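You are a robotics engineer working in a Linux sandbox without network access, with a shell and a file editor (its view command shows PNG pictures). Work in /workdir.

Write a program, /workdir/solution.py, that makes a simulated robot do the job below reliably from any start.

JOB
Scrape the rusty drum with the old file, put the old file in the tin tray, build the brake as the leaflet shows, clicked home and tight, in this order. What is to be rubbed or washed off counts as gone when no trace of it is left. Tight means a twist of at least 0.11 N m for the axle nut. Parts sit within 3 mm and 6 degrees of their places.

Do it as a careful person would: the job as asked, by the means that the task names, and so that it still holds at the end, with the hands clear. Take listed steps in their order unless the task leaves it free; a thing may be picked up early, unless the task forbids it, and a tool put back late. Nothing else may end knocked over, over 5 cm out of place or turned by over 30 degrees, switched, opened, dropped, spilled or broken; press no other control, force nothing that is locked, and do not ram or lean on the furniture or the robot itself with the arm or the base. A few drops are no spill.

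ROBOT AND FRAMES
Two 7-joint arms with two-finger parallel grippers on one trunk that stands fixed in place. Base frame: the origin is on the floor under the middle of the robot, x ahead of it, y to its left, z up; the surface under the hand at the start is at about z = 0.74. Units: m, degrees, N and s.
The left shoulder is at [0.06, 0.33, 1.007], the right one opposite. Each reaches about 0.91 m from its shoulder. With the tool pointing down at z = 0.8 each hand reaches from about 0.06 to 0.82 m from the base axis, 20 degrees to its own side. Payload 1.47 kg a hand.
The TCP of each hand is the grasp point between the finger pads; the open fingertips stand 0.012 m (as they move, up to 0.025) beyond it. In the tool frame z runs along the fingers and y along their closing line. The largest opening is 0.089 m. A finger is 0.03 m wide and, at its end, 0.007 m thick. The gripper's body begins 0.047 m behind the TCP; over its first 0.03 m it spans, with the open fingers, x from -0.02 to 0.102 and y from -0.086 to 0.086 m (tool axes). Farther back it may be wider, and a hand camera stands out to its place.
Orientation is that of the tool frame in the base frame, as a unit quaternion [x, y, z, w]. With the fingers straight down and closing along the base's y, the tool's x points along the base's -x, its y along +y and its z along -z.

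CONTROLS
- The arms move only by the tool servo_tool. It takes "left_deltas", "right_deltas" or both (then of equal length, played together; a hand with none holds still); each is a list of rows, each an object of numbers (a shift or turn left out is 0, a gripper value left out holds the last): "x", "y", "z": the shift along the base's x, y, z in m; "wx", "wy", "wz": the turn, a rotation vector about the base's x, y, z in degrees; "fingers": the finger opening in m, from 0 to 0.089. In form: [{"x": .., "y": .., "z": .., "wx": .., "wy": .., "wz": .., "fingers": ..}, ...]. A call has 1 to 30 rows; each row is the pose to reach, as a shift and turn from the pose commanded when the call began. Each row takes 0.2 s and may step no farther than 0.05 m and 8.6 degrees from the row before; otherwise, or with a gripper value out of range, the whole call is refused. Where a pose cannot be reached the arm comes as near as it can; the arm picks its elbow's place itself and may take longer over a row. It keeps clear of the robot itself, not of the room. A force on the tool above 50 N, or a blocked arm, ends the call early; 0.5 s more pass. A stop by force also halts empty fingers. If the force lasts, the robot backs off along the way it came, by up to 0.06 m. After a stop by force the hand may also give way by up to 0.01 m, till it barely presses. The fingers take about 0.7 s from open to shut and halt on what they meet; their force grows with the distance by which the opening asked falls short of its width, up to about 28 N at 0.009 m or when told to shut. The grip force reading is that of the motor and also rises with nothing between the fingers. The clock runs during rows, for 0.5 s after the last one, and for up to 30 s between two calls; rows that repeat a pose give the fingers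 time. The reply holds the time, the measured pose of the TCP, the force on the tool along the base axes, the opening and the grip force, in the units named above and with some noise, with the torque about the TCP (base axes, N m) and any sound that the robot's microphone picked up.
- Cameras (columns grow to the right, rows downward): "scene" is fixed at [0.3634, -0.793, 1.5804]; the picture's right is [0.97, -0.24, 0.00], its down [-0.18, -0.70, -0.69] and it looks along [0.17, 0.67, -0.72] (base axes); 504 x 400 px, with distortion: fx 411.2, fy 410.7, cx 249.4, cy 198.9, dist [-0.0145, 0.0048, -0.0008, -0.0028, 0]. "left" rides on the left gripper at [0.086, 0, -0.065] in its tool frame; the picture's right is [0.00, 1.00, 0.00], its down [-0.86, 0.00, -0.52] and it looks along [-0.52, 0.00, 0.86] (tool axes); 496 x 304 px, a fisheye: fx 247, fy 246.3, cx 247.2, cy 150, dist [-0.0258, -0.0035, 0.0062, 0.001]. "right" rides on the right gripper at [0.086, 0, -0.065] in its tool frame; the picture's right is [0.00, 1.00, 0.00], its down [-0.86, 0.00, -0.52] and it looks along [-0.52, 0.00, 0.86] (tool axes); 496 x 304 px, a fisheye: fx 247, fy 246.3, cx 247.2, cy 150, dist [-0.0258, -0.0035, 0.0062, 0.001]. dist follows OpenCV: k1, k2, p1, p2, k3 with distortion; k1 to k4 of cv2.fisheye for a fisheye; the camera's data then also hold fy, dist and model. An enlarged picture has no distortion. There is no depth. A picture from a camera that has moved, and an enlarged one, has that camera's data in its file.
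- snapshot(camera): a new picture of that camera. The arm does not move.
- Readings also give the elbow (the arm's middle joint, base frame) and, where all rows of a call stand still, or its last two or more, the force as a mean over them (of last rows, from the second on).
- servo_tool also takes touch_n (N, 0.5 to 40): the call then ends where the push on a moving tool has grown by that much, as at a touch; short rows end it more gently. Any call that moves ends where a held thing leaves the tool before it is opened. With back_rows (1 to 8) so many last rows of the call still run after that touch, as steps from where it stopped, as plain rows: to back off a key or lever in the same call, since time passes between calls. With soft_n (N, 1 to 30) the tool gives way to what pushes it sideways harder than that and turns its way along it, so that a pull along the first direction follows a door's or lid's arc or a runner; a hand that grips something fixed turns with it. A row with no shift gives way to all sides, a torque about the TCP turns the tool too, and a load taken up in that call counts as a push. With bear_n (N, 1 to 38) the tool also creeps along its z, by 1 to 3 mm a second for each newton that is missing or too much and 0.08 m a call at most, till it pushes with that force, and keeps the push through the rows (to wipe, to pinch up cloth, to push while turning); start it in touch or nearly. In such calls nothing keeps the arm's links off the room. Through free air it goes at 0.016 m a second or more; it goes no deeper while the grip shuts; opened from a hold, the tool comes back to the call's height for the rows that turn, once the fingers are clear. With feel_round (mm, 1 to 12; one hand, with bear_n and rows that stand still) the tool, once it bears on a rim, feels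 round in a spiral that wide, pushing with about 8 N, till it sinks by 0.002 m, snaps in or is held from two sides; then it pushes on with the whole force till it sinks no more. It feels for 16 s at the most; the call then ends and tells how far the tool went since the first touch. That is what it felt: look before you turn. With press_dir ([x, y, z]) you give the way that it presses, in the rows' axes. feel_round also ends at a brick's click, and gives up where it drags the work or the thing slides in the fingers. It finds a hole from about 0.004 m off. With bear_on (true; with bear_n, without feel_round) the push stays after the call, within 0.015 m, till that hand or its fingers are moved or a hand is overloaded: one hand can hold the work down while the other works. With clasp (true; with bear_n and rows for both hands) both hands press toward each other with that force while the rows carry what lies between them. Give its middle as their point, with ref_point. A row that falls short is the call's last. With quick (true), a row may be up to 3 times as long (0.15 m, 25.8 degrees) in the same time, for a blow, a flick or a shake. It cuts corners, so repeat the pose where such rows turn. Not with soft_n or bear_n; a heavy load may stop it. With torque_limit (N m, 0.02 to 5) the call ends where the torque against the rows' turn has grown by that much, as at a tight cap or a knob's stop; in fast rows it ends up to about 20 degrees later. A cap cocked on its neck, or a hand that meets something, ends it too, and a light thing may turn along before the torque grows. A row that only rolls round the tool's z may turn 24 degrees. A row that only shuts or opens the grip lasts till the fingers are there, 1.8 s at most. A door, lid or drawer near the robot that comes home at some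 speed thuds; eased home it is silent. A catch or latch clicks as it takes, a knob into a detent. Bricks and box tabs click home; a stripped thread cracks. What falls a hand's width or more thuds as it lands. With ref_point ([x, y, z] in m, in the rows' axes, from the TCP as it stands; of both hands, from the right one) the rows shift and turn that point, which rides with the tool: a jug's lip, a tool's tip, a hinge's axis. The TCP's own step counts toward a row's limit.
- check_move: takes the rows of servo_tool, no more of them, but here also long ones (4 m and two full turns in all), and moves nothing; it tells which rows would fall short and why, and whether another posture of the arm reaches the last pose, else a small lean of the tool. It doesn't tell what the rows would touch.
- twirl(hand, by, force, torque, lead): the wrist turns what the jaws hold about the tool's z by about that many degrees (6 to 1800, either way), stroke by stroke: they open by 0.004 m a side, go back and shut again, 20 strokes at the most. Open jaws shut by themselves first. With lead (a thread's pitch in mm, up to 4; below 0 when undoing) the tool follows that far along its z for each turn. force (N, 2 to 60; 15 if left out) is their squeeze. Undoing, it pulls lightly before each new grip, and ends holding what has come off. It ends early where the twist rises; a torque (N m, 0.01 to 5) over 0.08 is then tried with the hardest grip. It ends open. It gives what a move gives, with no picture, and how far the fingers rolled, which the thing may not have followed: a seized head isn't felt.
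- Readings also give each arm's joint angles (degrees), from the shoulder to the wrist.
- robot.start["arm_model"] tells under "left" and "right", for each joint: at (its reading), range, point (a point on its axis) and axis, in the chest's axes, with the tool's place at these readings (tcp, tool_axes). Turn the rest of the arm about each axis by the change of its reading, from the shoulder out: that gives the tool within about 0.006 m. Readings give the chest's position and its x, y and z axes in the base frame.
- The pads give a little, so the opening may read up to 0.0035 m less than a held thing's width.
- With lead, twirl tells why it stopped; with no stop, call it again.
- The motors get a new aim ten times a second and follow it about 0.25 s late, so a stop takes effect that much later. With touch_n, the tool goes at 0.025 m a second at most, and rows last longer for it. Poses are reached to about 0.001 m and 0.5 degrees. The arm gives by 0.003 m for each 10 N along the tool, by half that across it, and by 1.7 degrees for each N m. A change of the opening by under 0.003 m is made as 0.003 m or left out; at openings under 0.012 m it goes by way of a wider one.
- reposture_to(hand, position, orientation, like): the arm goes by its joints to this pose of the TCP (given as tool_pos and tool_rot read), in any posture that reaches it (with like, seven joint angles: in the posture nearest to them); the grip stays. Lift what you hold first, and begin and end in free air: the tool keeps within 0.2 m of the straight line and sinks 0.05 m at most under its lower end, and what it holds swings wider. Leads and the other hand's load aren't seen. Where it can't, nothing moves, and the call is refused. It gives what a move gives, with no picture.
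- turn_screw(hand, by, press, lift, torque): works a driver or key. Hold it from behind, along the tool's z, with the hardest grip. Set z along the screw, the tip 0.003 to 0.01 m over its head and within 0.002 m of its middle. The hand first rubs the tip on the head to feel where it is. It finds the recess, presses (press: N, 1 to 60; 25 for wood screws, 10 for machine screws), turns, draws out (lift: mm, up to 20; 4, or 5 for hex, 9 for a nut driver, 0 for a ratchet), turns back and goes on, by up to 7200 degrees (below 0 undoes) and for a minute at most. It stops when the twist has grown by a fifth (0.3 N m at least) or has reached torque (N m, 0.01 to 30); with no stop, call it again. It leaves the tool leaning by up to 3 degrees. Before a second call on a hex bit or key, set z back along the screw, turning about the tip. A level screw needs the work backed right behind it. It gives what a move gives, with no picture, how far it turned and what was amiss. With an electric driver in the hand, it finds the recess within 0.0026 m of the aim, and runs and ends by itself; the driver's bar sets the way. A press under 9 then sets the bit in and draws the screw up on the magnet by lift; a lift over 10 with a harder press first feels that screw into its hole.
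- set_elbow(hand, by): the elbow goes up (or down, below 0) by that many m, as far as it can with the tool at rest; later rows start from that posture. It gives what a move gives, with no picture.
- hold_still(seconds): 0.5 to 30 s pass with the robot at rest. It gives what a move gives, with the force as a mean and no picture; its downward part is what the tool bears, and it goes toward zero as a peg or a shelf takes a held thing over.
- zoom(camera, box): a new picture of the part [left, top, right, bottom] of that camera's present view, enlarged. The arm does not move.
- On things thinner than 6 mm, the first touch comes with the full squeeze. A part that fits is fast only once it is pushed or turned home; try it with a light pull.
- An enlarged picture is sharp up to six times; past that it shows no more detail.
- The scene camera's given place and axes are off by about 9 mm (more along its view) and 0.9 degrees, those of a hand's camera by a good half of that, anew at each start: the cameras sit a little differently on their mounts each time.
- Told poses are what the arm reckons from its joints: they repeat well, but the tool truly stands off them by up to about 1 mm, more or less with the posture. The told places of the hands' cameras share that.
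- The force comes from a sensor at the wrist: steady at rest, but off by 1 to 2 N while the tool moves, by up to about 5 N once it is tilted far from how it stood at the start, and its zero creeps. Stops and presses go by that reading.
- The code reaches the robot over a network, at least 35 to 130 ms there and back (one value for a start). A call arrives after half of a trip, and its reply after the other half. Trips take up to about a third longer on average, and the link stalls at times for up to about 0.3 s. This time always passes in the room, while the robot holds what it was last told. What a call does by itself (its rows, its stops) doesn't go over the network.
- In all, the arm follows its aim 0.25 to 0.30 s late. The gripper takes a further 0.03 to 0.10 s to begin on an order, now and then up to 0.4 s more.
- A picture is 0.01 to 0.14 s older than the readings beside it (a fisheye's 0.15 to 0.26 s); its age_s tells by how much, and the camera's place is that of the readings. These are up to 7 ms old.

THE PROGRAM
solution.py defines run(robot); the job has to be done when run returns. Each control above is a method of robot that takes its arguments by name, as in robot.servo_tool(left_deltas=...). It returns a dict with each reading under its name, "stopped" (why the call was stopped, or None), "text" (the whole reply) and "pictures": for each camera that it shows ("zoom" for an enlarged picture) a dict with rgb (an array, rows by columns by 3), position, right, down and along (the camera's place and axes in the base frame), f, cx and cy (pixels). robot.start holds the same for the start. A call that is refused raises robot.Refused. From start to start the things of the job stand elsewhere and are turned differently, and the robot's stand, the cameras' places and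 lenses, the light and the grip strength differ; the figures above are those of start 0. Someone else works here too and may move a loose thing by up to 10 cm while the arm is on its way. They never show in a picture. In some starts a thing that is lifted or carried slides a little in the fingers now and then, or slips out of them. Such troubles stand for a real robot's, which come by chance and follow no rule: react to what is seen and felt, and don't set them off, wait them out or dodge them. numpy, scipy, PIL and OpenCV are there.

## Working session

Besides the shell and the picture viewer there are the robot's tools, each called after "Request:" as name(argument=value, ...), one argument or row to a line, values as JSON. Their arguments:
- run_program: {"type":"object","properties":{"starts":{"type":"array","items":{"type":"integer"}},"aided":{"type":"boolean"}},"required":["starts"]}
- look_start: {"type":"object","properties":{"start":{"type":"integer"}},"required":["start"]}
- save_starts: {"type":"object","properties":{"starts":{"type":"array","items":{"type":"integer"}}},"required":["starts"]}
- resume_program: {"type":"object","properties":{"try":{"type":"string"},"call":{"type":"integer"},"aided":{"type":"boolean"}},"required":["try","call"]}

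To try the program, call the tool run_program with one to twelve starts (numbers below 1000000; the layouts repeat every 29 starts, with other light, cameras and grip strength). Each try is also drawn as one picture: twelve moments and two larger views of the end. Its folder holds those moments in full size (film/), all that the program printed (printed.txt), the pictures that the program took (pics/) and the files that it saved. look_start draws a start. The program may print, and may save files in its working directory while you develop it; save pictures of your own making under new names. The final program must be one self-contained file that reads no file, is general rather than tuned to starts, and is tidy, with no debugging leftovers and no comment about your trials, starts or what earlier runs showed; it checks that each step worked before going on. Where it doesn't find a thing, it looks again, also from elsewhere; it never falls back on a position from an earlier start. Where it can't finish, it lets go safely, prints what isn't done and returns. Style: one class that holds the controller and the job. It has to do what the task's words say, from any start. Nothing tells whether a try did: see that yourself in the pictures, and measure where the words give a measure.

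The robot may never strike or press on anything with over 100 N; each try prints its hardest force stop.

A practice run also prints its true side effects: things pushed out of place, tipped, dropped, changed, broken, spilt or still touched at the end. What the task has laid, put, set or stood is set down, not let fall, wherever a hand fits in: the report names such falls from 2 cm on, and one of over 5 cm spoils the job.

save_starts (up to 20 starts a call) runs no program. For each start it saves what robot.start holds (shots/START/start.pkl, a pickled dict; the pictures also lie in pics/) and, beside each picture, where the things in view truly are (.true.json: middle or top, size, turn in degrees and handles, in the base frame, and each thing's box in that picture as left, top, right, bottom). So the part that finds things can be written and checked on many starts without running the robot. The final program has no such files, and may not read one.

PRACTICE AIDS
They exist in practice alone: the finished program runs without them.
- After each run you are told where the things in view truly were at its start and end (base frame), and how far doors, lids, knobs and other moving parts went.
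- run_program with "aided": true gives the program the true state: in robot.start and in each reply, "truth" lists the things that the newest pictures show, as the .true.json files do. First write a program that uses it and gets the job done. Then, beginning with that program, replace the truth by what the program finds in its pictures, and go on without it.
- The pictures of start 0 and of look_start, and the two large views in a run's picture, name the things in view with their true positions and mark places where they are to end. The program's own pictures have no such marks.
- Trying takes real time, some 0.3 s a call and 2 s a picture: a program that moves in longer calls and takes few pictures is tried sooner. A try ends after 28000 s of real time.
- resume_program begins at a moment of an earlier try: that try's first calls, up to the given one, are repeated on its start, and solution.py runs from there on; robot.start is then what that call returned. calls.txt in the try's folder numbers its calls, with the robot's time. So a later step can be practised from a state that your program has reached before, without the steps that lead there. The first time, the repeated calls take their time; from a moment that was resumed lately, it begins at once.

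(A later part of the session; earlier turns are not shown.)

Request:
run_program(
  starts=[3,4,5,6,8,9,11,12],
)

```text
start 3: the program ran to its end; ended at 2925 s after 1663 calls; force stops 0; side effects: none; picture: runs/043_start3/film.png
truly, at the start (base frame, m): old file middle [0.419, -0.082, 0.752], turned -91.0 degrees; rusty drum middle [0.641, -0.351, 0.776], turned -70.0 degrees; tray top [0.396, -0.396, 0.744], turned -86.0 degrees; new brake shoe middle [0.53, 0.115, 0.755], turned 101.0 degrees; hold-down spring middle [0.699, 0.461, 0.747], turned 116.0 degrees; wheel bearing middle [0.545, 0.471, 0.746], turned 101.0 degrees; new brake shoe middle [0.711, 0.093, 0.755], turned 90.0 degrees; wheel bearing middle [0.762, 0.014, 0.746], turned -173.0 degrees; bearing spacer middle [0.65, 0.309, 0.772], turned -116.0 degrees; wheel cylinder middle [0.549, 0.281, 0.763], turned -135.0 degrees; return spring middle [0.381, 0.233, 0.745], turned 48.0 degrees; spring retainer middle [0.629, 0.474, 0.744], turned 156.0 degrees; return spring middle [0.688, 0.378, 0.757], turned -3.0 degrees; spring retainer middle [0.605, 0.227, 0.756], turned -26.0 degrees; axle nut middle [0.507, 0.207, 0.746], turned 14.0 degrees; grease cap middle [0.684, 0.243, 0.77], turned -84.0 degrees
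truly, at the end (base frame, m): old file middle [0.396, -0.393, 0.756], turned -86.0 degrees; rusty drum middle [0.613, -0.06, 0.839], turned 37.0 degrees; tray top [0.396, -0.396, 0.744], turned -86.0 degrees; new brake shoe middle [0.614, -0.002, 0.815], turned 90.0 degrees; wheel bearing middle [0.613, -0.06, 0.818], turned 65.0 degrees; new brake shoe middle [0.614, -0.118, 0.815], turned -90.0 degrees; wheel bearing middle [0.613, -0.06, 0.87], turned -136.0 degrees; bearing spacer middle [0.613, -0.06, 0.844], turned -146.0 degrees; wheel cylinder middle [0.679, -0.06, 0.814], turned 89.0 degrees; return spring middle [0.653, -0.06, 0.817], turned 90.0 degrees; spring retainer middle [0.613, 0.009, 0.835], turned 108.0 degrees; return spring middle [0.573, -0.06, 0.817], turned 90.0 degrees; spring retainer middle [0.613, -0.129, 0.835], turned -82.0 degrees; axle nut middle [0.613, -0.06, 0.882], turned -89.0 degrees; grease cap middle [0.613, -0.06, 0.882], turned -109.0 degrees; tin tray middle [0.396, -0.396, 0.75], turned -86.0 degrees
Looking again: the spring is not home
Looking again: a thing slipped out of the fingers
Looking again: the spring is not where it was drawn
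Looking again: a thing slipped out of the fingers
Done.
['== CHECKPOINT 18cap call 1609 t2842'] .#1663 t2925 repos r [ 338.6 -479.5 1066.7] F [-0.2 -0.2 -0.8] M [ 3 -6 -1] w0.0 g21 n0

start 4: the program ran to its end; ended at 2373 s after 1250 calls; force stops 0; side effects: none; picture: runs/043_start4/film.png
truly, at the start (base frame, m): old file middle [0.299, -0.056, 0.752], turned -86.0 degrees; rusty drum middle [0.566, -0.349, 0.776], turned -39.0 degrees; tray top [0.338, -0.362, 0.744], turned -97.0 degrees; new brake shoe middle [0.449, 0.078, 0.755], turned 111.0 degrees; hold-down spring middle [0.248, 0.203, 0.747], turned 60.0 degrees; wheel bearing middle [0.588, 0.478, 0.746], turned 87.0 degrees; new brake shoe middle [0.627, 0.101, 0.755], turned -84.0 degrees; hold-down spring middle [0.708, 0.174, 0.747], turned 0.0 degrees; wheel bearing middle [0.503, 0.503, 0.746], turned 147.0 degrees; bearing spacer middle [0.713, 0.353, 0.76], turned 148.0 degrees; wheel cylinder middle [0.696, 0.241, 0.751], turned -87.0 degrees; return spring middle [0.458, 0.334, 0.757], turned 172.0 degrees; spring retainer middle [0.36, 0.279, 0.756], turned -34.0 degrees; return spring middle [0.277, 0.366, 0.751], turned -18.0 degrees; spring retainer middle [0.335, 0.507, 0.744], turned -49.0 degrees; axle nut middle [0.307, 0.129, 0.746], turned -93.0 degrees
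truly, at the end (base frame, m): old file middle [0.338, -0.369, 0.756], turned 83.0 degrees; rusty drum middle [0.513, -0.06, 0.839], turned 44.0 degrees; tray top [0.338, -0.362, 0.744], turned -97.0 degrees; new brake shoe middle [0.513, -0.002, 0.815], turned 90.0 degrees; hold-down spring middle [0.513, 0.008, 0.823], turned 80.0 degrees; wheel bearing middle [0.513, -0.06, 0.818], turned 45.0 degrees; new brake shoe middle [0.512, -0.118, 0.815], turned -90.0 degrees; wheel bearing middle [0.513, -0.06, 0.87], turned 58.0 degrees; bearing spacer middle [0.513, -0.06, 0.844], turned 99.0 degrees; wheel cylinder middle [0.579, -0.06, 0.814], turned -90.0 degrees; return spring middle [0.553, -0.06, 0.817], turned -90.0 degrees; spring retainer middle [0.513, 0.009, 0.835], turned -71.0 degrees; return spring middle [0.473, -0.06, 0.817], turned 90.0 degrees; spring retainer middle [0.513, -0.129, 0.835], turned -130.0 degrees; axle nut middle [0.513, -0.06, 0.882], turned -90.0 degrees; grease cap middle [0.513, -0.06, 0.882], turned 35.0 degrees
Done.
['== CHECKPOINT 18cap call 1203 t2305'] .#1250 t2373 repos l [ 339.7  480.6 1067.2] F [ 0.1 -0.4  0.8] M [ 7  3 -1] w0.0 g22 n0

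start 5: the program ran to its end; ended at 2418 s after 1319 calls; force stops 0; side effects: none; picture: runs/043_start5/film.png
truly, at the start (base frame, m): old file middle [0.412, -0.131, 0.752], turned -81.0 degrees; rusty drum middle [0.644, -0.377, 0.776], turned -20.0 degrees; tray top [0.411, -0.459, 0.744], turned -97.0 degrees; new brake shoe middle [0.402, 0.119, 0.755], turned -146.0 degrees; hold-down spring middle [0.785, 0.366, 0.747], turned 120.0 degrees; wheel bearing middle [0.642, 0.478, 0.746], turned 153.0 degrees; new brake shoe middle [0.755, 0.016, 0.755], turned -154.0 degrees; hold-down spring middle [0.575, 0.407, 0.747], turned 118.0 degrees; wheel bearing middle [0.637, 0.336, 0.758], turned 167.0 degrees; bearing spacer middle [0.424, 0.279, 0.772], turned -117.0 degrees; wheel cylinder middle [0.603, 0.252, 0.763], turned -58.0 degrees; return spring middle [0.704, 0.206, 0.757], turned 13.0 degrees; spring retainer middle [0.368, 0.263, 0.744], turned -23.0 degrees; return spring middle [0.75, 0.278, 0.757], turned 179.0 degrees; spring retainer middle [0.48, 0.276, 0.756], turned -111.0 degrees; axle nut middle [0.695, 0.353, 0.758], turned 180.0 degrees
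truly, at the end (base frame, m): old file middle [0.412, -0.454, 0.756], turned -96.0 degrees; rusty drum middle [0.613, -0.111, 0.839], turned 23.0 degrees; tray top [0.411, -0.459, 0.744], turned -97.0 degrees; new brake shoe middle [0.613, -0.052, 0.815], turned 90.0 degrees; wheel bearing middle [0.613, -0.11, 0.87], turned 136.0 degrees; new brake shoe middle [0.613, -0.167, 0.815], turned -89.0 degrees; wheel bearing middle [0.613, -0.11, 0.818], turned 137.0 degrees; bearing spacer middle [0.613, -0.11, 0.844], turned -126.0 degrees; wheel cylinder middle [0.679, -0.11, 0.814], turned -90.0 degrees; return spring middle [0.653, -0.11, 0.817], turned 90.0 degrees; spring retainer middle [0.613, -0.041, 0.835], turned -63.0 degrees; return spring middle [0.573, -0.11, 0.817], turned -90.0 degrees; spring retainer middle [0.613, -0.179, 0.835], turned -173.0 degrees; axle nut middle [0.613, -0.11, 0.882], turned 30.0 degrees; grease cap middle [0.613, -0.11, 0.884], turned -97.0 degrees; tin tray middle [0.411, -0.459, 0.75], turned -97.0 degrees
Looking again: the shoe does not go in
Done.
['== CHECKPOINT 18cap call 1288 t2371'] .#1319 t2418 repos r [ 339.7 -480.2 1067.3] F [1.1 0.7 0. ] M [-9 18 -1] w56.0 g0 n0

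start 6: the program ran to its end; ended at 2251 s after 1327 calls; force stops 0; side effects: none; picture: runs/043_start6/film.png
truly, at the start (base frame, m): old file middle [0.284, 0.041, 0.752], turned -104.0 degrees; rusty drum middle [0.553, -0.202, 0.776], turned 130.0 degrees; tray top [0.334, -0.31, 0.744], turned -86.0 degrees; new brake shoe middle [0.398, 0.224, 0.755], turned 95.0 degrees; hold-down spring middle [0.523, 0.168, 0.747], turned -53.0 degrees; wheel bearing middle [0.494, 0.485, 0.758], turned 73.0 degrees; new brake shoe middle [0.669, 0.275, 0.755], turned 158.0 degrees; hold-down spring middle [0.406, 0.133, 0.747], turned 161.0 degrees; wheel bearing middle [0.556, 0.418, 0.758], turned -98.0 degrees; bearing spacer middle [0.503, 0.384, 0.772], turned 83.0 degrees; wheel cylinder middle [0.726, 0.482, 0.751], turned -45.0 degrees; return spring middle [0.322, 0.322, 0.757], turned -154.0 degrees; spring retainer middle [0.312, 0.422, 0.747], turned -68.0 degrees; return spring middle [0.534, 0.256, 0.745], turned 81.0 degrees; spring retainer middle [0.471, 0.298, 0.744], turned 19.0 degrees; axle nut middle [0.374, 0.491, 0.758], turned -122.0 degrees
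truly, at the end (base frame, m): 
g slipped out of the fingers
Looking again: a thing slipped out of the fingers
Looking again: the spring is not home
Looking again: the spring is not where it was drawn
Looking again: the spring is not home
Looking again: the spring is not where it was drawn
Looking again: the spring is not home
Looking again: the spring is not where it was drawn
Stopped, because it went wrong too often
Not done: fitting the spring, fitting the coil, fitting the coil, fitting the retainer, fitting the retainer, 
['== CHECKPOINT 8spring call 895 t1564'] .#1327 t2251 repos l [ 340.1  480.5 1067. ] F [0.5 0.7 1.2] M [-12   8  -2] w0.0 g20 n0

start 8: the program ran to its end; ended at 2258 s after 1226 calls; force stops 0; side effects: none; picture: runs/043_start8/film.png
truly, at the start (base frame, m): old file middle [0.452, 0.112, 0.753], turned 95.0 degrees; rusty drum middle [0.597, -0.321, 0.776], turned 99.0 degrees; tray top [0.409, -0.368, 0.744], turned -93.0 degrees; new brake shoe middle [0.575, 0.124, 0.755], turned 37.0 degrees; hold-down spring middle [0.528, 0.305, 0.759], turned 91.0 degrees; wheel bearing middle [0.729, 0.375, 0.758], turned -112.0 degrees; new brake shoe middle [0.747, 0.155, 0.755], turned 62.0 degrees; hold-down spring middle [0.355, 0.315, 0.747], turned -97.0 degrees; wheel bearing middle [0.727, 0.032, 0.746], turned -45.0 degrees; bearing spacer middle [0.499, 0.45, 0.76], turned 4.0 degrees; wheel cylinder middle [0.642, 0.308, 0.763], turned -48.0 degrees; return spring middle [0.458, 0.345, 0.764], turned -90.0 degrees; spring retainer middle [0.383, 0.373, 0.744], turned 55.0 degrees; return spring middle [0.807, 0.311, 0.745], turned 77.0 degrees; spring retainer middle [0.693, 0.481, 0.744], turned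 101.0 degrees; axle nut middle [0.381, 0.262, 0.746], turned -133.0 degrees
truly, at the end (base frame, m): old file middle [0.409, -0.366, 0.756], turned -93.0 degrees; rusty drum middle [0.613, -0.06, 0.839], turned -142.0 degrees; tray top [0.409, -0.368, 0.744], turned -93.0 degrees; new brake shoe middle [0.613, -0.003, 0.815], turned 90.0 degrees; hold-down spring middle [0.613, 0.009, 0.823], turned 5.0 degrees; new brake shoe middle [0.613, -0.118, 0.815], turned -90.0 degrees; hold-down spring middle [0.613, -0.128, 0.823], turned -77.0 degrees; wheel bearing middle [0.613, -0.06, 0.87], turned 44.0 degrees; bearing spacer middle [0.613, -0.06, 0.844], turned -114.0 degrees; wheel cylinder middle [0.679, -0.06, 0.814], turned -90.0 degrees; return spring middle [0.653, -0.06, 0.817], turned 90.0 degrees; spring retainer middle [0.613, -0.129, 0.835], turned -125.0 degrees; return spring middle [0.573, -0.06, 0.817], turned 90.0 degrees; axle nut middle [0.613, -0.06, 0.882], turned 150.0 degrees; grease cap middle [0.613, -0.06, 0.882], turned 31.0 degrees; tin tray middle [0.409, -0.368, 0.75], turned -93.0 degrees
Done.
['== CHECKPOINT 18cap call 1177 t2186'] .#1226 t2258 repos r [ 339.4 -480.2 1067. ] F [ 0.9 -0.1  0.4] M [ 4 16  0] w0.0 g20 n0

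start 9: the program ran to its end; ended at 2424 s after 1593 calls; force stops 0; side effects: none; picture: runs/043_start9/film.png
truly, at the start (base frame, m): old file middle [0.447, 0.072, 0.752], turned -98.0 degrees; rusty drum middle [0.742, -0.137, 0.776], turned -73.0 degrees; tray top [0.464, -0.232, 0.744], turned -81.0 degrees; new brake shoe middle [0.558, 0.256, 0.755], turned 154.0 degrees; wheel bearing middle [0.431, 0.457, 0.746], turned 96.0 degrees; new brake shoe middle [0.835, 0.215, 0.755], turned -3.0 degrees; wheel bearing middle [0.436, 0.384, 0.746], turned 74.0 degrees; bearing spacer middle [0.673, 0.265, 0.76], turned -101.0 degrees; wheel cylinder middle [0.633, 0.553, 0.763], turned -86.0 degrees; return spring middle [0.443, 0.559, 0.745], turned -79.0 degrees; spring retainer middle [0.589, 0.346, 0.744], turned -64.0 degrees; return spring middle [0.75, 0.38, 0.757], turned -100.0 degrees; spring retainer middle [0.677, 0.501, 0.756], turned 110.0 degrees; axle nut middle [0.656, 0.441, 0.758], turned 27.0 degrees; grease cap middle [0.836, 0.39, 0.764], turned 48.0 degrees; tin tray middle [0.464, -0.232, 0.75], turned -81.0 degrees
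truly, at the end (base frame, m): 
Looking again: the retainer is not home
Looking again: the retainer is not home
Looking again: the retainer is not home
Looking again: the retainer is not home
Looking again: the retainer is not home
Looking again: the retainer is not home
Stopped, because it went wrong too often
Not done: fitting the retainer, fitting the bearing, fitting the spacer, fitting the drum, fitting the bearing
['== CHECKPOINT 12retainer call 952 t1593'] .#1593 t2424 repos l [ 340.   480.3 1066.2] F [0.7 0.7 0.5] M [-10   9  -2] w0.0 g21 n0

start 11: the program ran to its end; ended at 1282 s after 698 calls; force stops 0; side effects: none; picture: runs/043_start11/film.png
truly, at the start (base frame, m): old file middle [0.493, -0.003, 0.752], turned -81.0 degrees; rusty drum middle [0.664, -0.154, 0.776], turned -90.0 degrees; tray top [0.473, -0.306, 0.744], turned -88.0 degrees; new brake shoe middle [0.435, 0.22, 0.755], turned 88.0 degrees; hold-down spring middle [0.774, 0.538, 0.747], turned 97.0 degrees; wheel bearing middle [0.914, 0.345, 0.746], turned -43.0 degrees; new brake shoe middle [0.725, 0.206, 0.755], turned 50.0 degrees; wheel bearing middle [0.657, 0.598, 0.746], turned 18.0 degrees; bearing spacer middle [0.61, 0.216, 0.76], turned 92.0 degrees; wheel cylinder middle [0.373, 0.324, 0.751], turned 64.0 degrees; return spring middle [0.538, 0.415, 0.757], turned 29.0 degrees; spring retainer middle [0.857, 0.512, 0.744], turned 96.0 degrees; return spring middle [0.391, 0.44, 0.745], turned 105.0 degrees; spring retainer middle [0.618, 0.418, 0.756], turned -135.0 degrees; axle nut middle [0.525, 0.493, 0.758], turned 176.0 degrees; grease cap middle [0.791, 0.322, 0.758], turned 87.0 degrees
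truly, at the end (base frame, m): old file middle [0.473, -0.313, 0.756], turned 93.0 degrees; rusty drum middle [0.724, -0.082, 0.791], turned 149.0 degrees; tray top [0.473, -0.306, 0.744], turned -88.0 degrees; new brake shoe middle [0.435, 0.22, 0.755], turned 88.0 degrees; hold-down spring middle [0.774, 0.538, 0.747], turned 97.0 degrees; wheel bearing middle [0.914, 0.345, 0.746], turned -43.0 degrees; new brake shoe middle [0.725, 0.206, 0.755], turned 50.0 degrees; hold-down spring middle [0.597, 0.313, 0.747], turned 45.0 degrees; wheel bearing middle [0.657, 0.598, 0.746], turned 18.0 degrees; bearing spacer middle [0.61, 0.216, 0.76], turned 92.0 degrees; wheel cylinder middle [0.373, 0.324, 0.751], turned 64.0 degrees; return spring middle [0.538, 0.415, 0.757], turned 29.0 degrees; spring retainer middle [0.857, 0.512, 0.744], turned 96.0 degrees; return spring middle [0.391, 0.44, 0.745], turned 105.0 degrees; spring retainer middle [0.618, 0.418, 0.756], turned -135.0 degrees; axle nut middle [0.525, 0.493, 0.758], turned 176.0 degrees
Looking again: the fingers met something
Looking again: the drum is not where it was
Looking again: the drum is not where it was
Looking again: the drum is not where it was
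Looking again: the drum is not where it was
Looking again: the drum is not where it was
Stopped, because it went wrong too often
Not done: turning the drum over, fitting the cylinder, fitting the shoe, fitting the shoe, fitting the spring,
['== CHECKPOINT 3turn_drum call 413 t863'] .#698 t1282 repos r [ 338.7 -479.9 1068.4] F [-0.2 -0.5  0.2] M [ 9 -3  1] w88.8 g0 n0

start 12: the program ran to its end; ended at 3089 s after 1810 calls; force stops 0; side effects: none; picture: runs/043_start12/film.png
truly, at the start (base frame, m): old file middle [0.315, 0.045, 0.752], turned -85.0 degrees; rusty drum middle [0.554, -0.203, 0.776], turned 11.0 degrees; tray top [0.348, -0.262, 0.744], turned -95.0 degrees; new brake shoe middle [0.39, 0.22, 0.755], turned -179.0 degrees; hold-down spring middle [0.422, 0.414, 0.759], turned 55.0 degrees; wheel bearing middle [0.728, 0.315, 0.746], turned 92.0 degrees; new brake shoe middle [0.659, 0.08, 0.755], turned 176.0 degrees; hold-down spring middle [0.503, 0.448, 0.759], turned 83.0 degrees; wheel bearing middle [0.619, 0.593, 0.746], turned 67.0 degrees; bearing spacer middle [0.549, 0.381, 0.772], turned 156.0 degrees; wheel cylinder middle [0.49, 0.577, 0.751], turned -164.0 degrees; return spring middle [0.341, 0.371, 0.757], turned 51.0 degrees; spring retainer middle [0.476, 0.224, 0.744], turned -145.0 degrees; return spring middle [0.439, 0.505, 0.757], turned -103.0 degrees; spring retainer middle [0.266, 0.308, 0.744], turned 166.0 degrees; axle nut middle [0.26, 0.389, 0.746], turned 113.0 degrees
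truly, at the end (base frame, m): old file middle [0.349, -0.254, 0.756], turned -96.0 degrees; rusty drum middle [0.513, 0.04, 0.839], turned -39.0 degrees; tray top [0.348, -0.262, 0.744], turned -95.0 degrees; new brake shoe middle [0.513, 0.098, 0.815], turned 90.0 degrees; hold-down spring middle [0.514, -0.029, 0.823], turned 147.0 degrees; wheel bearing middle [0.513, 0.04, 0.818], turned 81.0 degrees; new brake shoe middle [0.513, -0.017, 0.815], turned -89.0 degrees; hold-down spring middle [0.513, 0.109, 0.823], turned -24.0 degrees; wheel bearing middle [0.513, 0.04, 0.872], turned 60.0 degrees; bearing spacer middle [0.513, 0.04, 0.844], turned 106.0 degrees; wheel cylinder middle [0.579, 0.04, 0.814], turned 89.0 degrees; return spring middle [0.553, 0.04, 0.817], turned 90.0 degrees; spring retainer middle [0.513, -0.029, 0.835], turned -173.0 degrees; return spring middle [0.473, 0.04, 0.817], turned -90.0 degrees; spring retainer middle [0.513, 0.109, 0.835], turned 134.0 degrees; axle nut middle [0.513, 0.04, 0.892], turned -30.0 degrees
Looking again: a thing slipped out of the fingers
Looking again: a thing slipped out of the fingers
Looking again: a thing slipped out of the fingers
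Looking again: the nut is not tight
Looking again: a thing slipped out of the fingers
Looking again: a thing slipped out of the fingers
Looking again: a thing slipped out of the fingers
Looking again: a thing slipped out of the fingers
Stopped, because it went wrong too often
Not done: fitting the nut, fitting the cap
['== CHECKPOINT 17nut call 1284 t2173'] .#1810 t3089 repos r [ 339.5 -479.  1066.7] F [0.7 0.3 0.5] M [-7  7 -2] w0.0 g23 n0
```

```bash
cd /workdir
cat src/70_brake.py
```

```text
    # ------------------------------------------------------------ building the brake

    def ease(self, hand, tool, free, enough):
        """Works a round part down to this tool pose by twisting it to and fro, for as long as it sinks."""
        last = np.inf
        while enough < (short := (self.tool(hand) - tool)[2, 3]) < last - 1:
            start, last = placed(tool, self.tool(hand)[:3, 3]), short
            twists = [turn(a * Z, apply(start, self.load[hand]["held"][:3, 3])) @ start for a in (4, -4) * 6 + (0,)]
            self.follow({hand: between(self.aim[hand], start) + twists}, bear_n=7, press_dir=[0, 0, -1])
            self.unload(hand, free)

    def seat(self, hand, goal, height):
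        """Brings the load down onto its place from this height, presses it and lets go."""
        thing = self.load[hand]
        tool, enough = goal @ inv(thing["held"]), 3 if thing["kind"] in SNAPS else 1.8

        def short():
            return (self.tool(hand) - tool)[2, 3]

        if norm((self.tool(hand) - tool)[:2, 3]) > 3 or short() > height - 5:
            self.travel(hand, lifted(tool, height + 8))
            self.check_load(hand)
            tool = goal @ inv(thing["held"])
            self.align(hand, lifted(tool, height))
        self.rest()
        free = self.force(hand)
        self.move(hand, lifted(tool, -3), touch_n=3)
        for radius in (0, 2, 3.5):
            if radius and short() > enough:
                self.press(hand, 10, 0.4, short() > 8, feel_round=radius)
            if thing["kind"] in ROUND:
                self.ease(hand, tool, free, enough)
            if not radius:
                self.press(hand, 6, upright=short() > 8)
        seated = short() < enough
        if seated and thing["kind"] in SNAPS:
            self.press(hand, 14)
        self.unload(hand, free)
        if not seated and not self.move(hand, lifted(self.tool(hand), height + 10 - short()), 15, touch_n=10):
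            return False
        self.let_go(hand)
        self.rise(hand, max(height, 30) + 10)
        if not seated:
            raise Surprise("the " + thing["kind"] + " is stuck on its way")
        return True

    def screw(self, hand, goal, height):
        """Sets the nut on the thread and turns it till it is tight."""
        thing = self.load[hand]
        self.travel(hand, lifted(goal @ inv(thing["held"]), height + 8))
        self.check_load(hand)
        tool = goal @ inv(thing["held"])
        self.align(hand, lifted(tool, height))
        self.rest()
        self.move(hand, tool, touch_n=3)
        self.press(hand, 5)
        self.load[hand], thing["pose"] = None, goal
        level = self.tool(hand)[2, 3] - 2
        for _ in range(9):
            stopped = self.call("twirl", hand=hand, by=600, force=15, torque=TIGHT, lead=THREAD) or ""
            self.aim[hand], level = self.tool(hand), min(level, self.tool(hand)[2, 3])
            tight = "torque" in stopped and self.width(hand) > 25
            if tight or level < tool[2, 3] - 5:
                break
            self.fingers(hand, 31)
            self.align(hand, frame(-Z, self.aim[hand][:3, 0], np.r_[goal[:2, 3], max(level, tool[2, 3] - 2)]))
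        self.fingers(hand, 31)
        self.rise(hand, 40)
        if not tight:
            thing["doubtful"] = True
            raise Surprise("the nut is not tight")
        return True

    def poke(self, thing, point):
        """Pushes on a part with the fingertips, harder and harder; tells whether it snapped."""
        clicks = self.clicks
        hand, free, height = self.put_finger(thing, point, 21)
        for force in (8, 20, 30):
            if self.clicks == clicks:
                self.press(hand, force)
        if self.clicks == clicks:
            self.follow({hand: [shift(depth * self.sink(hand)) @ self.aim[hand] for depth in range(1, 7)]}, touch_n=10)
            self.rest()
        self.unload(hand, free)
        self.rise(hand, height + 10)
        return self.clicks > clicks

    def sits(self, thing, goal):
        """Whether a part, as last seen, lies at this goal."""
        middle, spins = self.shapes[thing["kind"]]["middle"], self.grasps(thing["kind"])["spins"]
        return norm(self.ball(thing)[0] - apply(goal, middle)) < 3.5 \
            and min(norm(twist(goal @ spin, thing["pose"])) for spin in spins) < 13

    def bring(self, kind, goal, height):
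        """Fetches a part, seats it and looks how it lies there, unless it was heard to snap."""
        hand, goal = self.fetch(kind, goal)
        thing, clicks = self.load[hand], self.clicks
        if not any((self.screw if kind == "nut" else self.seat)(hand, goal, height) for _ in range(2)):
            raise Surprise("the " + kind + " does not go in")
        thing.update(pose=goal, doubtful=False, snapped=self.clicks > clicks and kind in SNAPS)
        if not thing["snapped"]:
            pose, borne = self.glance(hand, thing, (1, 1, 1, 1, 1, 1))
            if borne is None or borne > 0.45:
                thing["pose"] = pose
            elif not self.examine(thing, 15, 0.55):
                self.forget(thing)
                raise Surprise("the " + kind + " did not stay in its place")
        return thing

    def mount_part(self, kind, place, height):
        """Brings a part to its place, unless one has dropped into it, and makes sure that it is home."""
        goal = self.plate @ place
        self.perches = [(kind, lifted(goal, above)) for above in range(0, height + 1, 22)]
        ready = [thing for thing in self.all(kind) if not thing.get("fixed") and not thing.get("doubtful")
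                 and kind != "nut" and self.sits(thing, goal)]
        thing = ready[0] if ready else self.bring(kind, goal, height)
        home = kind == "nut" or self.sits(thing, goal)
        if home and kind in SNAPS and not thing.get("snapped"):
            top = apply(goal, self.shapes[kind]["skin"])[:, 2].max()
            home = self.poke(thing, np.r_[goal[:2, 3], top + 1.4])
        if not home:
            thing["doubtful"] = True
            if not self.examine(thing, 15, 0.55):
                self.forget(thing)
            raise Surprise("the " + kind + " is not home")
        thing.update(pose=goal, fixed=True)

    def recover(self):
        """Empties the hands after a surprise, but for the file, and looks at everything anew."""
        self.rest(1)
        for hand, thing in self.load.items():
            self.aim[hand] = self.tool(hand)
            if thing is not None and not self.holds(hand):
                self.load[hand] = None
                self.forget(thing)
            if self.load[hand] is None:
                self.fingers(hand, opened(self.width(hand)))
            if self.above(self.aim[hand], self.bulk(hand)) < 120:
                self.rise(hand, 50)
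        for hand, thing in self.load.items():
            if thing is not None and (hand, thing["kind"]) != ("right", "file"):
                self.park(OTHER[hand])
                self.put_aside(hand)
        self.survey()

    def attempt(self, step, *arguments):
        """Does a step; when it goes wrong, looks at everything anew and tries again."""
        for tries in range(6):
            try:
                if tries:
                    self.recover()
                return step(*arguments)
            except (Trouble, self.robot.Refused) as trouble:
                print("Looking again:", trouble)
        raise Trouble("it went wrong too often")

    def do_job(self):
        """Does the steps in their order; where one cannot be done, lets go and tells what is left."""
        steps = [("finding the things", self.survey), ("scraping the drum", self.scrape_drum),
                 ("putting the file in the tray", self.stow_file), ("turning the drum over", self.turn_drum)]
        steps += [("fitting the drum", self.mount_drum, place) if kind == "drum" else
                  ("fitting the " + kind, self.mount_part, kind, place, height) for kind, place, height in STEPS]
        try:
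            self.find_plate()
            while steps:
                self.attempt(*steps[0][1:])
                steps.pop(0)
            print("Done.")
        except (Trouble, self.robot.Refused) as trouble:
            print("Stopped, because", trouble)
            print("Not done:", ", ".join(step[0] for step in steps))
        for hand in sorted(self.arm, key=lambda hand: self.load[hand] is None):
            with suppress(Trouble, self.robot.Refused):
                if self.load[hand] is not None:
                    self.put_aside(hand)
            with suppress(Trouble, self.robot.Refused):
                self.park(hand)
```

```bash
cd /workdir && grep -v '^ \.\|posture off' runs/043_start5/detail.txt | tail -32 | cut -c1-200; echo ------; grep -n 'CHECKPOINT 18cap' runs/043_start5/detail.txt; awk '/CHECKPOINT 18cap/{f=1} f' runs/043_start5/detail.txt | grep -v 'posture off' | cut -c1-170
```

```text
== CHECKPOINT 16bearing call 1188 t2068
   [168] glance bearing [ 0.6 -0.3 -0.1] [-0.  0. -0.] q 0.92
#1199 t2094 picked bearing lean 0 left [632.1 477.  799.9] F [-0.7  0.5 -1.3] w 39.7
   [169] held bearing [-0.5  0.2 -1.2] [ 0.2 -0.2  0. ] q 0.9
#1209 t2107   touch left off [-0.3 -0.1  3.8] [-0.2 -0.2  0.1] F [-0.8  0.7 -0.9] w 39.7
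#1213 t2114   unloaded left off [ 1.1 -0.4  0.1] [ 0.2 -0.1 -0.1] F [-2.1  1.9  2.6] w 38.7
#1214 t2116   press 6 {'upright': np.False_} left off [ 1.  -0.3  0. ] [ 0.  -0.4  0. ] F [ 1.8 -0.4  4.9] w 38.7
#1217 t2120   unloaded left off [ 1.1 -0.4  0.1] [ 0.2 -0.1  0. ] F [-1.3  1.3  0.7] w 38.7
   [170] glance bearing [ 0.1 -0.6  0.5] [-0.1  0.1 -0. ] q 0.92
== CHECKPOINT 17nut call 1221 t2123
   [171] glance nut [ 0.6  0.4 -0.2] [-0.   0.  -0.2] q 0.87
#1233 t2141 picked nut lean 0 left [695.3 354.  809.6] F [-0.6  0.7 -0.9] w 18.9
   [172] held nut [-0.1 -0.1 -0. ] [ 0.2 -0.1 -0.1] q 0.86
#1250 t2161 set down left [441.3 -13.2 842.7] F [-0.7  0.9 -0.3] w 34.4
   [175] glance nut [ 0.4  0.3 -0.2] [ 0. -0. -0.] q 0.92
#1262 t2189 picked nut lean 0 right [454.   -0.1 799.4] F [ 1.6  0.9 -0.7] w 18.9
   [176] held nut [-0.4 -0.   0.4] [ 0.1 -0.5  0. ] q 0.9
   #1274 twirl: fingers rolled: 600.0 | strokes: 5
   #1277 twirl: fingers rolled: 600.0 | strokes: 4
   #1281 twirl: fingers rolled: 600.0 | strokes: 5
   #1284 twirl: fingers rolled: 346.0 | strokes: 5 | stopped: the twist at the wrist rose to the torque asked for
   [177] glance nut [0.  0.3 1.1] [ 0.2  0.1 -0. ] q 0.87
== CHECKPOINT 18cap call 1288 t2371
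   [178] glance cap [ 0.3 -0.5  0.1] [-0.  0.  0.] q 0.8
#1300 t2391 picked cap lean 0 right [611.1  52.  796.5] F [ 1.2  0.7 -0.5] w 52.0
   [179] held cap [-0.3 -0.  -0.5] [0.1 0.  0. ] q 0.77
#1310 t2404   touch right off [-0.3 -0.4  1.8] [-0.1  0.2  0.1] F [1.5 0.7 0.8] w 52.0
#1311 t2406   press 6 {'upright': np.False_} right off [-0.4 -0.2  1.7] [ 0.1 -0.   0.1] F [1.2 0.4 5.6] w 52.0
#1312 t2408   press 14  right off [-0.4 -0.3  1.4] [ 0.2 -0.3 -0. ] F [ 1.  0. 14.] w 52.0
#1315 t2412   unloaded right off [-0.8 -0.3  1.7] [0.  0.1 0.1] F [2.  0.8 3.1] w 52.0
   #1316 servo: heard: snap
Done.
------
1164:== CHECKPOINT 18cap call 1288 t2371
== CHECKPOINT 18cap call 1288 t2371
 .#1289 t2376 servo r [ 612.4 -110.6  946.8] F [1.5 0.6 0. ] M [-6 25  0] w60.5 g0 n1 
 .#1290 t2377 servo r [ 612.8 -110.7  955.2] F [1.5 0.7 0. ] M [-7 24  0] w60.5 g0 n2 
 .#1291 t2379 repos r [610.5  53.1 955. ] F [1.6 0.4 0.2] M [-4 25  0] w60.5 g0 n0 
 .#1292 t2381 servo r [611.5  53.  805.5] F [1.4 1.1 0.1] M [-14  22   1] w60.5 g0 n6 
   [178] glance cap [ 0.3 -0.5  0.1] [-0.  0.  0.] q 0.8
 .#1295 t2383 servo r [610.5  52.6 806.2] F [1.4 0.8 0.1] M [-10  24  -1] w60.5 g0 n2 
 .#1296 t2384 servo r [610.7  51.7 805.8] F [1.4 0.6 0.5] M [-7 22  0] w60.5 g0 n2 
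 .#1297 t2385 servo r [611.4  52.7 806.1] F [1.4 0.5 0.3] M [-6 23  0] w60.5 g0 n2 
 .#1298 t2387 servo r [610.7  51.8 766.5] F [ 1.3  0.7 -0.2] M [-10  23   0] w60.5 g0 n2 {'touch_n': 4}
 .#1299 t2389 servo r [610.8  52.  767.5] F [1.4 0.9 0.1] M [-12  26   0] w52.0 g28 n1 
 .#1300 t2391 servo r [611.   51.7 796.8] F [ 1.2  0.7 -0.5] M [-8 21  0] w52.0 g28 n2 {'touch_n': 10}
#1300 t2391 picked cap lean 0 right [611.1  52.  796.5] F [ 1.2  0.7 -0.5] w 52.0
 .#1301 t2393 servo r [610.3  52.1 955.6] F [ 1.5  0.5 -0.7] M [-6 24  1] w52.0 g28 n5 
 .#1302 t2395 repos r [ 617.5 -109.5  955.2] F [ 1.5  0.8 -0.5] M [-10  23   0] w52.0 g28 n0 
 .#1303 t2396 servo r [ 618.1 -109.   933.3] F [ 1.5  0.8 -0.3] M [-9 24  0] w52.0 g28 n2 
   [179] held cap [-0.3 -0.  -0.5] [0.1 0.  0. ] q 0.77
 .#1306 t2398 servo r [ 617.3 -109.4  925.7] F [ 1.3  0.5 -0.4] M [-5 21  1] w52.0 g28 n2 
 .#1307 t2399 servo r [ 617.9 -107.9  925.5] F [ 1.5  0.7 -0.2] M [-8 24  0] w52.0 g28 n2 
 .#1308 t2400 servo r [ 618.3 -108.8  925.6] F [ 1.5  0.3 -0.4] M [-3 24  0] w52.0 g28 n2 
 .#1310 t2404 servo r [ 617.6 -109.4  893.2] F [1.5 0.7 0.8] M [-8 22  0] w52.0 g28 n2 {'touch_n': 3}
#1310 t2404   touch right off [-0.3 -0.4  1.8] [-0.1  0.2  0.1] F [1.5 0.7 0.8] w 52.0
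 .#1311 t2406 servo r [ 617.5 -109.2  893.1] F [1.2 0.4 5.6] M [-8 26  0] w52.0 g28 n8 {'bear_n': 6}
#1311 t2406   press 6 {'upright': np.False_} right off [-0.4 -0.2  1.7] [ 0.1 -0.   0.1] F [1.2 0.4 5.6] w 52.0
 .#1312 t2408 servo r [ 617.5 -109.3  892.8] F [ 1.  0. 14.] M [-9 30  1] w52.0 g28 n8 {'bear_n': 14}
#1312 t2408   press 14  right off [-0.4 -0.3  1.4] [ 0.2 -0.3 -0. ] F [ 1.  0. 14.] w 52.0
 .#1313 t2410 servo r [ 617.4 -109.3  893. ] F [1.7 0.5 8.1] M [-9 28  1] w52.0 g28 n3 
 .#1314 t2411 servo r [ 617.4 -109.2  893.1] F [1.6 0.6 4.4] M [-9 25  1] w52.0 g28 n3 
 .#1315 t2412 servo r [ 617.1 -109.3  893.1] F [2.  0.8 3.1] M [-10  24   1] w52.0 g28 n3 
#1315 t2412   unloaded right off [-0.8 -0.3  1.7] [0.  0.1 0.1] F [2.  0.8 3.1] w 52.0
   #1316 servo: heard: snap
 .#1316 t2413 servo r [ 616.7 -109.4  891.1] F [ 1.4  0.6 -0.1] M [-7 23  0] w56.0 g0 n1 
 .#1317 t2414 servo r [ 616.4 -109.3  934.9] F [ 1.5  0.6 -0.2] M [-6 24  1] w56.0 g0 n3 
Done.
 .#1318 t2416 servo r [ 616.7 -109.3  955.1] F [1.4 0.8 0.2] M [-9 22  0] w56.0 g0 n2 
 .#1319 t2418 repos r [ 339.7 -480.2 1067.3] F [1.1 0.7 0. ] M [-9 18 -1] w56.0 g0 n0 
```

```bash
cd /workdir && for s in 3 4 8; do echo "== $s"; awk '/CHECKPOINT 18cap/{f=1} f' runs/043_start$s/detail.txt | grep -v 'posture off' | sed -n '/touch /,$p' | cut -c1-150; done; grep -h 'heard' runs/04[03]_start*/detail.txt | sed 's/.*heard/heard/' | sort | uniq -c
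```

```text
== 3
#1631 t2875   touch left off [ 0.6 -0.2  3.9] [ 0.3 -0.  -0. ] F [ 0.6 -1.4 -1.7] w 51.2
 .#1632 t2878 servo l [612.3 -59.5 895.5] F [-1.1  0.9  6.7] M [  8 -10  -3] w51.2 g27 n14 {'bear_n': 7}
 .#1633 t2880 servo l [612.4 -59.5 895.6] F [-2.9  1.5  4. ] M [ 6 -8  0] w51.2 g26 n3 
 .#1634 t2881 servo l [612.4 -59.6 895.6] F [-1.3  1.   1.8] M [-2 -8  0] w51.2 g27 n3 
 .#1635 t2882 servo l [612.4 -59.6 895.6] F [-0.9  0.4  1.2] M [ -4 -15   0] w51.2 g28 n3 
#1635 t2882   unloaded left off [ 1.1 -0.7  3.2] [-0.1 -0.1  0.1] F [-0.9  0.4  1.2] w 51.2
 .#1636 t2884 servo l [612.1 -59.5 895.5] F [-0.4  0.2  5.4] M [ -4 -12   1] w51.2 g27 n8 {'bear_n': 6}
#1636 t2884   press 6 {'upright': np.False_} left off [ 0.8 -0.6  3.1] [-0.3 -0.4  0.1] F [-0.4  0.2  5.4] w 51.2
   #1637 servo: the left tool went since the first touch: [-0.0008, 0.0008, 0.0001] | stopped in row 2 (left hand): it sank and bears again, or is hel
 .#1637 t2889 servo l [611.4 -58.8 895.4] F [ 1.  -0.7 -0.4] M [ -5 -15   1] w51.2 g27 n2 {'bear_n': 10, 'feel_round': 2}
#1637 t2889   press 10 {'feel_round': 2} left off [0.1 0.1 3. ] [-0.8 -0.8 -0.6] F [ 1.  -0.7 -0.4] w 51.2
 .#1638 t2891 servo l [611.2 -58.7 894.9] F [-0.3 -0.5 14.1] M [ 7 -9  2] w51.2 g27 n8 {'bear_n': 14}
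#1638 t2891   press 14  left off [-0.1  0.2  2.5] [-1.3 -1.8 -0.6] F [-0.3 -0.5 14.1] w 51.2
 .#1639 t2892 servo l [611.2 -58.7 895. ] F [ 1.1 -0.5  8.5] M [ -4 -20   1] w51.2 g28 n3 
 .#1640 t2893 servo l [611.3 -58.8 895. ] F [ 0.2 -0.2  5.7] M [  0 -18   2] w51.2 g28 n3 
 .#1641 t2894 servo l [611.3 -58.7 895.1] F [ 1.6 -1.   2. ] M [ -3 -19   1] w51.2 g27 n3 
#1641 t2894   unloaded left off [-0.   0.2  2.7] [-1.  -1.3 -0.6] F [ 1.6 -1.   2. ] w 51.2
 .#1642 t2896 servo l [611.3 -58.8 895.1] F [-0.5 -0.3 -0.9] M [  1 -11   2] w56.4 g0 n1 
 .#1643 t2897 servo l [610.3 -58.3 936.1] F [-0.3 -0.3 -1.1] M [ 1 -8  1] w56.4 g0 n3 
   [254] glance cap [-1.   0.7  1.1] [-0.1 -0.  -0. ] q 0.79
 .#1646 t2899 servo l [610.9 -58.4 955.5] F [-0.1  0.  -1. ] M [-4 -5 -1] w56.4 g0 n2 
 .#1647 t2901 repos l [ 566.3  299.  1054. ] F [-0.5 -0.2 -0.9] M [  2 -12   0] w56.4 g0 n0 
 .#1648 t2903 repos l [ 339.9  478.6 1066.9] F [-0.4 -0.2 -1.5] M [ 1 -7  0] w56.4 g0 n0 
 .#1649 t2904 servo r [ 339.  -479.7 1067.6] F [-0.3 -0.3 -0.5] M [ 4 -6  0] w0.0 g20 n1 
 .#1650 t2907 repos r [613.8 -60.6 955.4] F [-0.3 -0.4 -0.6] M [ 5 -6  0] w0.0 g20 n0 
 .#1651 t2909 servo r [612.7 -59.8 934.3] F [-0.4 -0.4 -0.6] M [ 5 -8  0] w0.0 g21 n2 
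 .#1652 t2910 servo r [613.7 -59.8 935.1] F [-0.3 -0.3 -0.6] M [ 3 -6  0] w0.0 g20 n2 
 .#1653 t2911 servo r [612.8 -60.8 935.9] F [-0.3 -0.4 -0.7] M [ 5 -7  0] w0.0 g20 n2 
 .#1654 t2912 servo r [613.7 -59.5 935.6] F [-0.3 -0.2 -0.6] M [ 3 -7  0] w0.0 g20 n2 
 .#1655 t2913 servo r [612.9 -60.6 926.2] F [-0.2 -0.2  0. ] M [ 5 -8  0] w0.0 g22 n2 {'touch_n': 3}
 .#1656 t2915 servo r [612.9 -60.6 925.9] F [-0.7 -0.1  8.5] M [ 2 -3  0] w0.0 g22 n8 {'bear_n': 8}
#1656 t2915   press 8  right off [-0.4 -0.5  0.5] [0. 0. 0.] F [-0.7 -0.1  8.5] w 0.0
   #1657 servo: heard: snap
 .#1657 t2917 servo r [612.7 -60.9 924.4] F [-1.4 -1.  21.1] M [-7 17  0] w0.0 g22 n8 {'bear_n': 20}
#1657 t2917   press 20  right off [-0.6 -0.8 -1. ] [0. 0. 0.] F [-1.4 -1.  21.1] w 0.0
 .#1658 t2918 servo r [612.8 -60.8 924.5] F [ 0.6  0.4 12.2] M [-1  3 -1] w0.0 g22 n3 
 .#1659 t2920 servo r [612.9 -60.7 924.6] F [ 0.1 -0.7  7.8] M [1 1 1] w0.0 g22 n3 
 .#1660 t2921 servo r [613.  -60.7 924.6] F [-0.3 -0.6  4.3] M [ 1 -1  1] w0.0 g22 n3 
 .#1661 t2922 servo r [610.9 -61.8 939.7] F [-0.2 -0.2 -1. ] M [ 2 -6  0] w0.0 g20 n1 
   poked cap True
Done.
 .#1662 t2923 servo r [612.  -61.5 955. ] F [-0.2 -0.4 -0.6] M [ 6 -5  0] w0.0 g20 n2 
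 .#1663 t2925 repos r [ 338.6 -479.5 1066.7] F [-0.2 -0.2 -0.8] M [ 3 -6 -1] w0.0 g21 n0 
== 4
#1225 t2338   touch left off [ 0.2 -0.1  1.5] [0.1 0.  0.1] F [ 0.3 -0.5  1.2] w 51.2
 .#1226 t2340 servo l [512.9 -59.5 891.4] F [ 0.1 -0.8  5. ] M [ 9 10 -3] w51.2 g28 n8 {'bear_n': 6}
#1226 t2340   press 6 {'upright': np.False_} left off [0.  0.2 1.4] [-0.1 -0.   0.1] F [ 0.1 -0.8  5. ] w 51.2
 .#1227 t2343 servo l [513.2 -59.8 891.2] F [-1.5  0.9 13.9] M [14 12 -2] w51.2 g28 n8 {'bear_n': 14}
#1227 t2343   press 14  left off [ 0.3 -0.1  1.2] [-0.3 -0.3  0.1] F [-1.5  0.9 13.9] w 51.2
 .#1228 t2344 servo l [513.  -59.6 891.4] F [ 0.5 -0.8  8.8] M [13 12 -3] w51.2 g28 n3 
 .#1229 t2345 servo l [512.7 -59.6 891.4] F [ 0.6 -0.6  6.2] M [13  9 -3] w51.2 g28 n3 
 .#1230 t2347 servo l [512.9 -59.8 891.5] F [ 0.  -0.3  4. ] M [11  9 -3] w51.2 g28 n3 
#1230 t2347   unloaded left off [ 0.  -0.1  1.5] [0.1 0.  0.1] F [ 0.  -0.3  4. ] w 51.2
 .#1231 t2348 servo l [512.3 -59.5 889.5] F [ 0.2 -0.7  0.9] M [10  6 -2] w56.4 g0 n1 
 .#1232 t2350 servo l [512.3 -59.2 933.6] F [ 0.1 -0.3  0.6] M [ 6  4 -3] w56.4 g0 n3 
   [146] glance cap [-0.2  0.1  1.2] [ 0.2  0.3 -0. ] q 0.78
 .#1235 t2352 servo l [512.4 -59.3 933.6] F [ 0.2 -0.3  0.6] M [ 5  6 -2] w0.0 g22 n1 
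 .#1236 t2354 servo l [512.9 -60.3 934.6] F [ 0.1 -0.6  0.7] M [10  4 -3] w0.0 g22 n2 
 .#1237 t2355 servo l [513.3 -59.  934.4] F [ 0.1 -0.7  0.8] M [11  5 -1] w0.0 g23 n2 
 .#1238 t2356 servo l [512.8 -60.3 935. ] F [ 0.  -0.5  0.8] M [ 8  2 -3] w0.0 g23 n2 
 .#1239 t2357 servo l [513.1 -60.1 935. ] F [ 0.3 -0.5  0.9] M [ 8  6 -3] w0.0 g23 n2 
 .#1240 t2358 servo l [512.8 -59.2 934.7] F [ 0.5 -0.6  0.7] M [ 9 10 -2] w0.0 g23 n2 
 .#1241 t2359 servo l [513.1 -60.3 934.8] F [ 0.5 -0.6  0.8] M [ 9 10 -2] w0.0 g22 n2 
 .#1242 t2360 servo l [513.2 -59.3 925.7] F [-0.1 -0.2  1.7] M [ 8  2 -2] w0.0 g22 n2 {'touch_n': 3}
 .#1243 t2363 servo l [513.  -59.4 925.4] F [-0.5  0.6  8.4] M [16  7 -2] w0.0 g22 n8 {'bear_n': 8}
#1243 t2363   press 8  left off [0.  0.4 0.7] [0. 0. 0.] F [-0.5  0.6  8.4] w 0.0
   #1244 servo: heard: snap
 .#1244 t2365 servo l [512.6 -59.2 924.2] F [-1.1  1.3 21.3] M [25 23 -4] w0.0 g22 n8 {'bear_n': 20}
#1244 t2365   press 20  left off [-0.4  0.6 -0.5] [0. 0. 0.] F [-1.1  1.3 21.3] w 0.0
 .#1245 t2366 servo l [512.7 -59.2 924.3] F [-0.2  0.  12.3] M [17 14 -1] w0.0 g22 n3 
 .#1246 t2368 servo l [512.8 -59.3 924.3] F [-0.4  0.7  8.8] M [16 11 -3] w0.0 g22 n3 
 .#1247 t2369 servo l [512.8 -59.3 924.4] F [ 1.1 -0.8  4.4] M [11  3 -4] w0.0 g22 n3 
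 .#1248 t2370 servo l [511.4 -58.  941.2] F [ 0.3 -0.5  0.8] M [ 8  8 -3] w0.0 g23 n1 
   poked cap True
Done.
 .#1249 t2371 servo l [511.8 -58.3 954.1] F [ 0.4 -0.5  0.9] M [ 8  8 -3] w0.0 g23 n2 
 .#1250 t2373 repos l [ 339.7  480.6 1067.2] F [ 0.1 -0.4  0.8] M [ 7  3 -1] w0.0 g22 n0 
== 8
#1199 t2220   touch left off [ 0.1 -0.1  1.3] [-0.   0.2  0.1] F [0.7 1.2 0.9] w 51.5
 .#1200 t2222 servo l [612.  -60.  892.4] F [1.3 0.9 5.3] M [-6 20 -3] w51.5 g28 n8 {'bear_n': 6}
#1200 t2222   press 6 {'upright': np.False_} left off [-0.4 -0.   1.3] [-0.1 -0.2  0.1] F [1.3 0.9 5.3] w 51.5
 .#1201 t2224 servo l [612.3 -60.1 892.2] F [-1.3  2.4 14. ] M [-5 22 -3] w51.5 g28 n8 {'bear_n': 14}
#1201 t2224   press 14  left off [-0.1 -0.1  1.1] [-0.4 -0.4  0.1] F [-1.3  2.4 14. ] w 51.5
 .#1202 t2225 servo l [612.2 -60.  892.3] F [0.7 1.  9.2] M [-10  16  -2] w51.5 g28 n3 
 .#1203 t2226 servo l [612.3 -60.1 892.3] F [0.9 1.3 6.2] M [-11  13  -3] w51.5 g27 n3 
 .#1204 t2228 servo l [612.4 -60.1 892.3] F [0.6 0.8 4.4] M [-12  12  -3] w51.5 g28 n3 
#1204 t2228   unloaded left off [ 0.  -0.1  1.2] [-0.1 -0.2  0.1] F [0.6 0.8 4.4] w 51.5
 .#1205 t2229 servo l [612.3 -60.  892.3] F [1.  0.9 0.4] M [-9 16 -3] w56.9 g0 n1 
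 .#1206 t2230 servo l [611.3 -59.9 932.2] F [ 1.2  0.9 -0.3] M [-8 20 -2] w56.9 g0 n3 
   [160] glance cap [-0.1 -0.1  1.1] [0.1 0.2 0. ] q 0.85
 .#1209 t2233 servo l [611.1 -59.2 955.7] F [1.  0.9 0.2] M [-8 17 -2] w56.9 g0 n2 
 .#1210 t2235 repos l [ 576.7  297.5 1075.5] F [0.9 0.9 0.3] M [-9 16 -2] w56.9 g0 n0 
 .#1211 t2237 repos l [ 339.3  478.8 1067.6] F [0.9 0.7 0.6] M [-6 16 -3] w56.9 g0 n0 
 .#1212 t2238 servo r [ 339.4 -480.6 1067.4] F [0.8 0.1 0.7] M [ 1 15 -2] w0.0 g21 n1 
 .#1213 t2240 repos r [612.1 -58.9 954.6] F [ 0.7 -0.1  0.7] M [ 4 12 -1] w0.0 g20 n0 
 .#1214 t2241 servo r [613.1 -62.4 936.7] F [ 0.8 -0.2  0.7] M [ 5 14 -1] w0.0 g20 n2 
 .#1215 t2242 servo r [612.4 -60.5 936.8] F [ 0.6 -0.1  0.4] M [ 4 11 -1] w0.0 g21 n2 
 .#1216 t2243 servo r [612.4 -60.3 935.2] F [0.7 0.1 0.7] M [ 1 12 -2] w0.0 g20 n2 
 .#1217 t2244 servo r [613.1 -61.1 936.6] F [ 0.5 -0.2  0.3] M [ 5 11 -2] w0.0 g20 n2 
 .#1218 t2246 servo r [612.3 -60.2 926.4] F [0.  0.  1.4] M [1 5 0] w0.0 g22 n2 {'touch_n': 3}
 .#1219 t2248 servo r [612.4 -60.  926.1] F [ 0.1 -0.2  8.6] M [-3 14 -2] w0.0 g22 n8 {'bear_n': 8}
#1219 t2248   press 8  right off [-0.2  0.6  0.1] [0. 0. 0.] F [ 0.1 -0.2  8.6] w 0.0
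   #1220 servo: heard: snap
 .#1220 t2250 servo r [612.  -60.2 924.7] F [ 0.1 -0.4 19.9] M [-14  28   1] w0.0 g22 n8 {'bear_n': 20}
#1220 t2250   press 20  right off [-0.6  0.4 -1.3] [0. 0. 0.] F [ 0.1 -0.4 19.9] w 0.0
 .#1221 t2251 servo r [612.1 -60.2 924.8] F [ 0.9  0.  13.5] M [-7 19  0] w0.0 g21 n3 
 .#1222 t2253 servo r [612.2 -60.1 924.9] F [1.  0.3 7.6] M [-4 12  0] w0.0 g22 n3 
 .#1223 t2254 servo r [612.2 -60.1 924.9] F [0.  0.  5.6] M [-5 12 -1] w0.0 g22 n3 
 .#1224 t2255 servo r [611.5 -60.6 940.3] F [ 0.6 -0.1 -0.4] M [ 3 12  1] w0.0 g20 n1 
   poked cap True
Done.
 .#1225 t2256 servo r [611.7 -60.7 955.7] F [ 0.3 -0.2  0.8] M [ 6  8 -2] w0.0 g21 n2 
 .#1226 t2258 repos r [ 339.4 -480.2 1067. ] F [ 0.9 -0.1  0.4] M [ 4 16  0] w0.0 g20 n0 
     72 heard: snap
      2 heard: thud | stopped (left hand): the held thing left the tool
```

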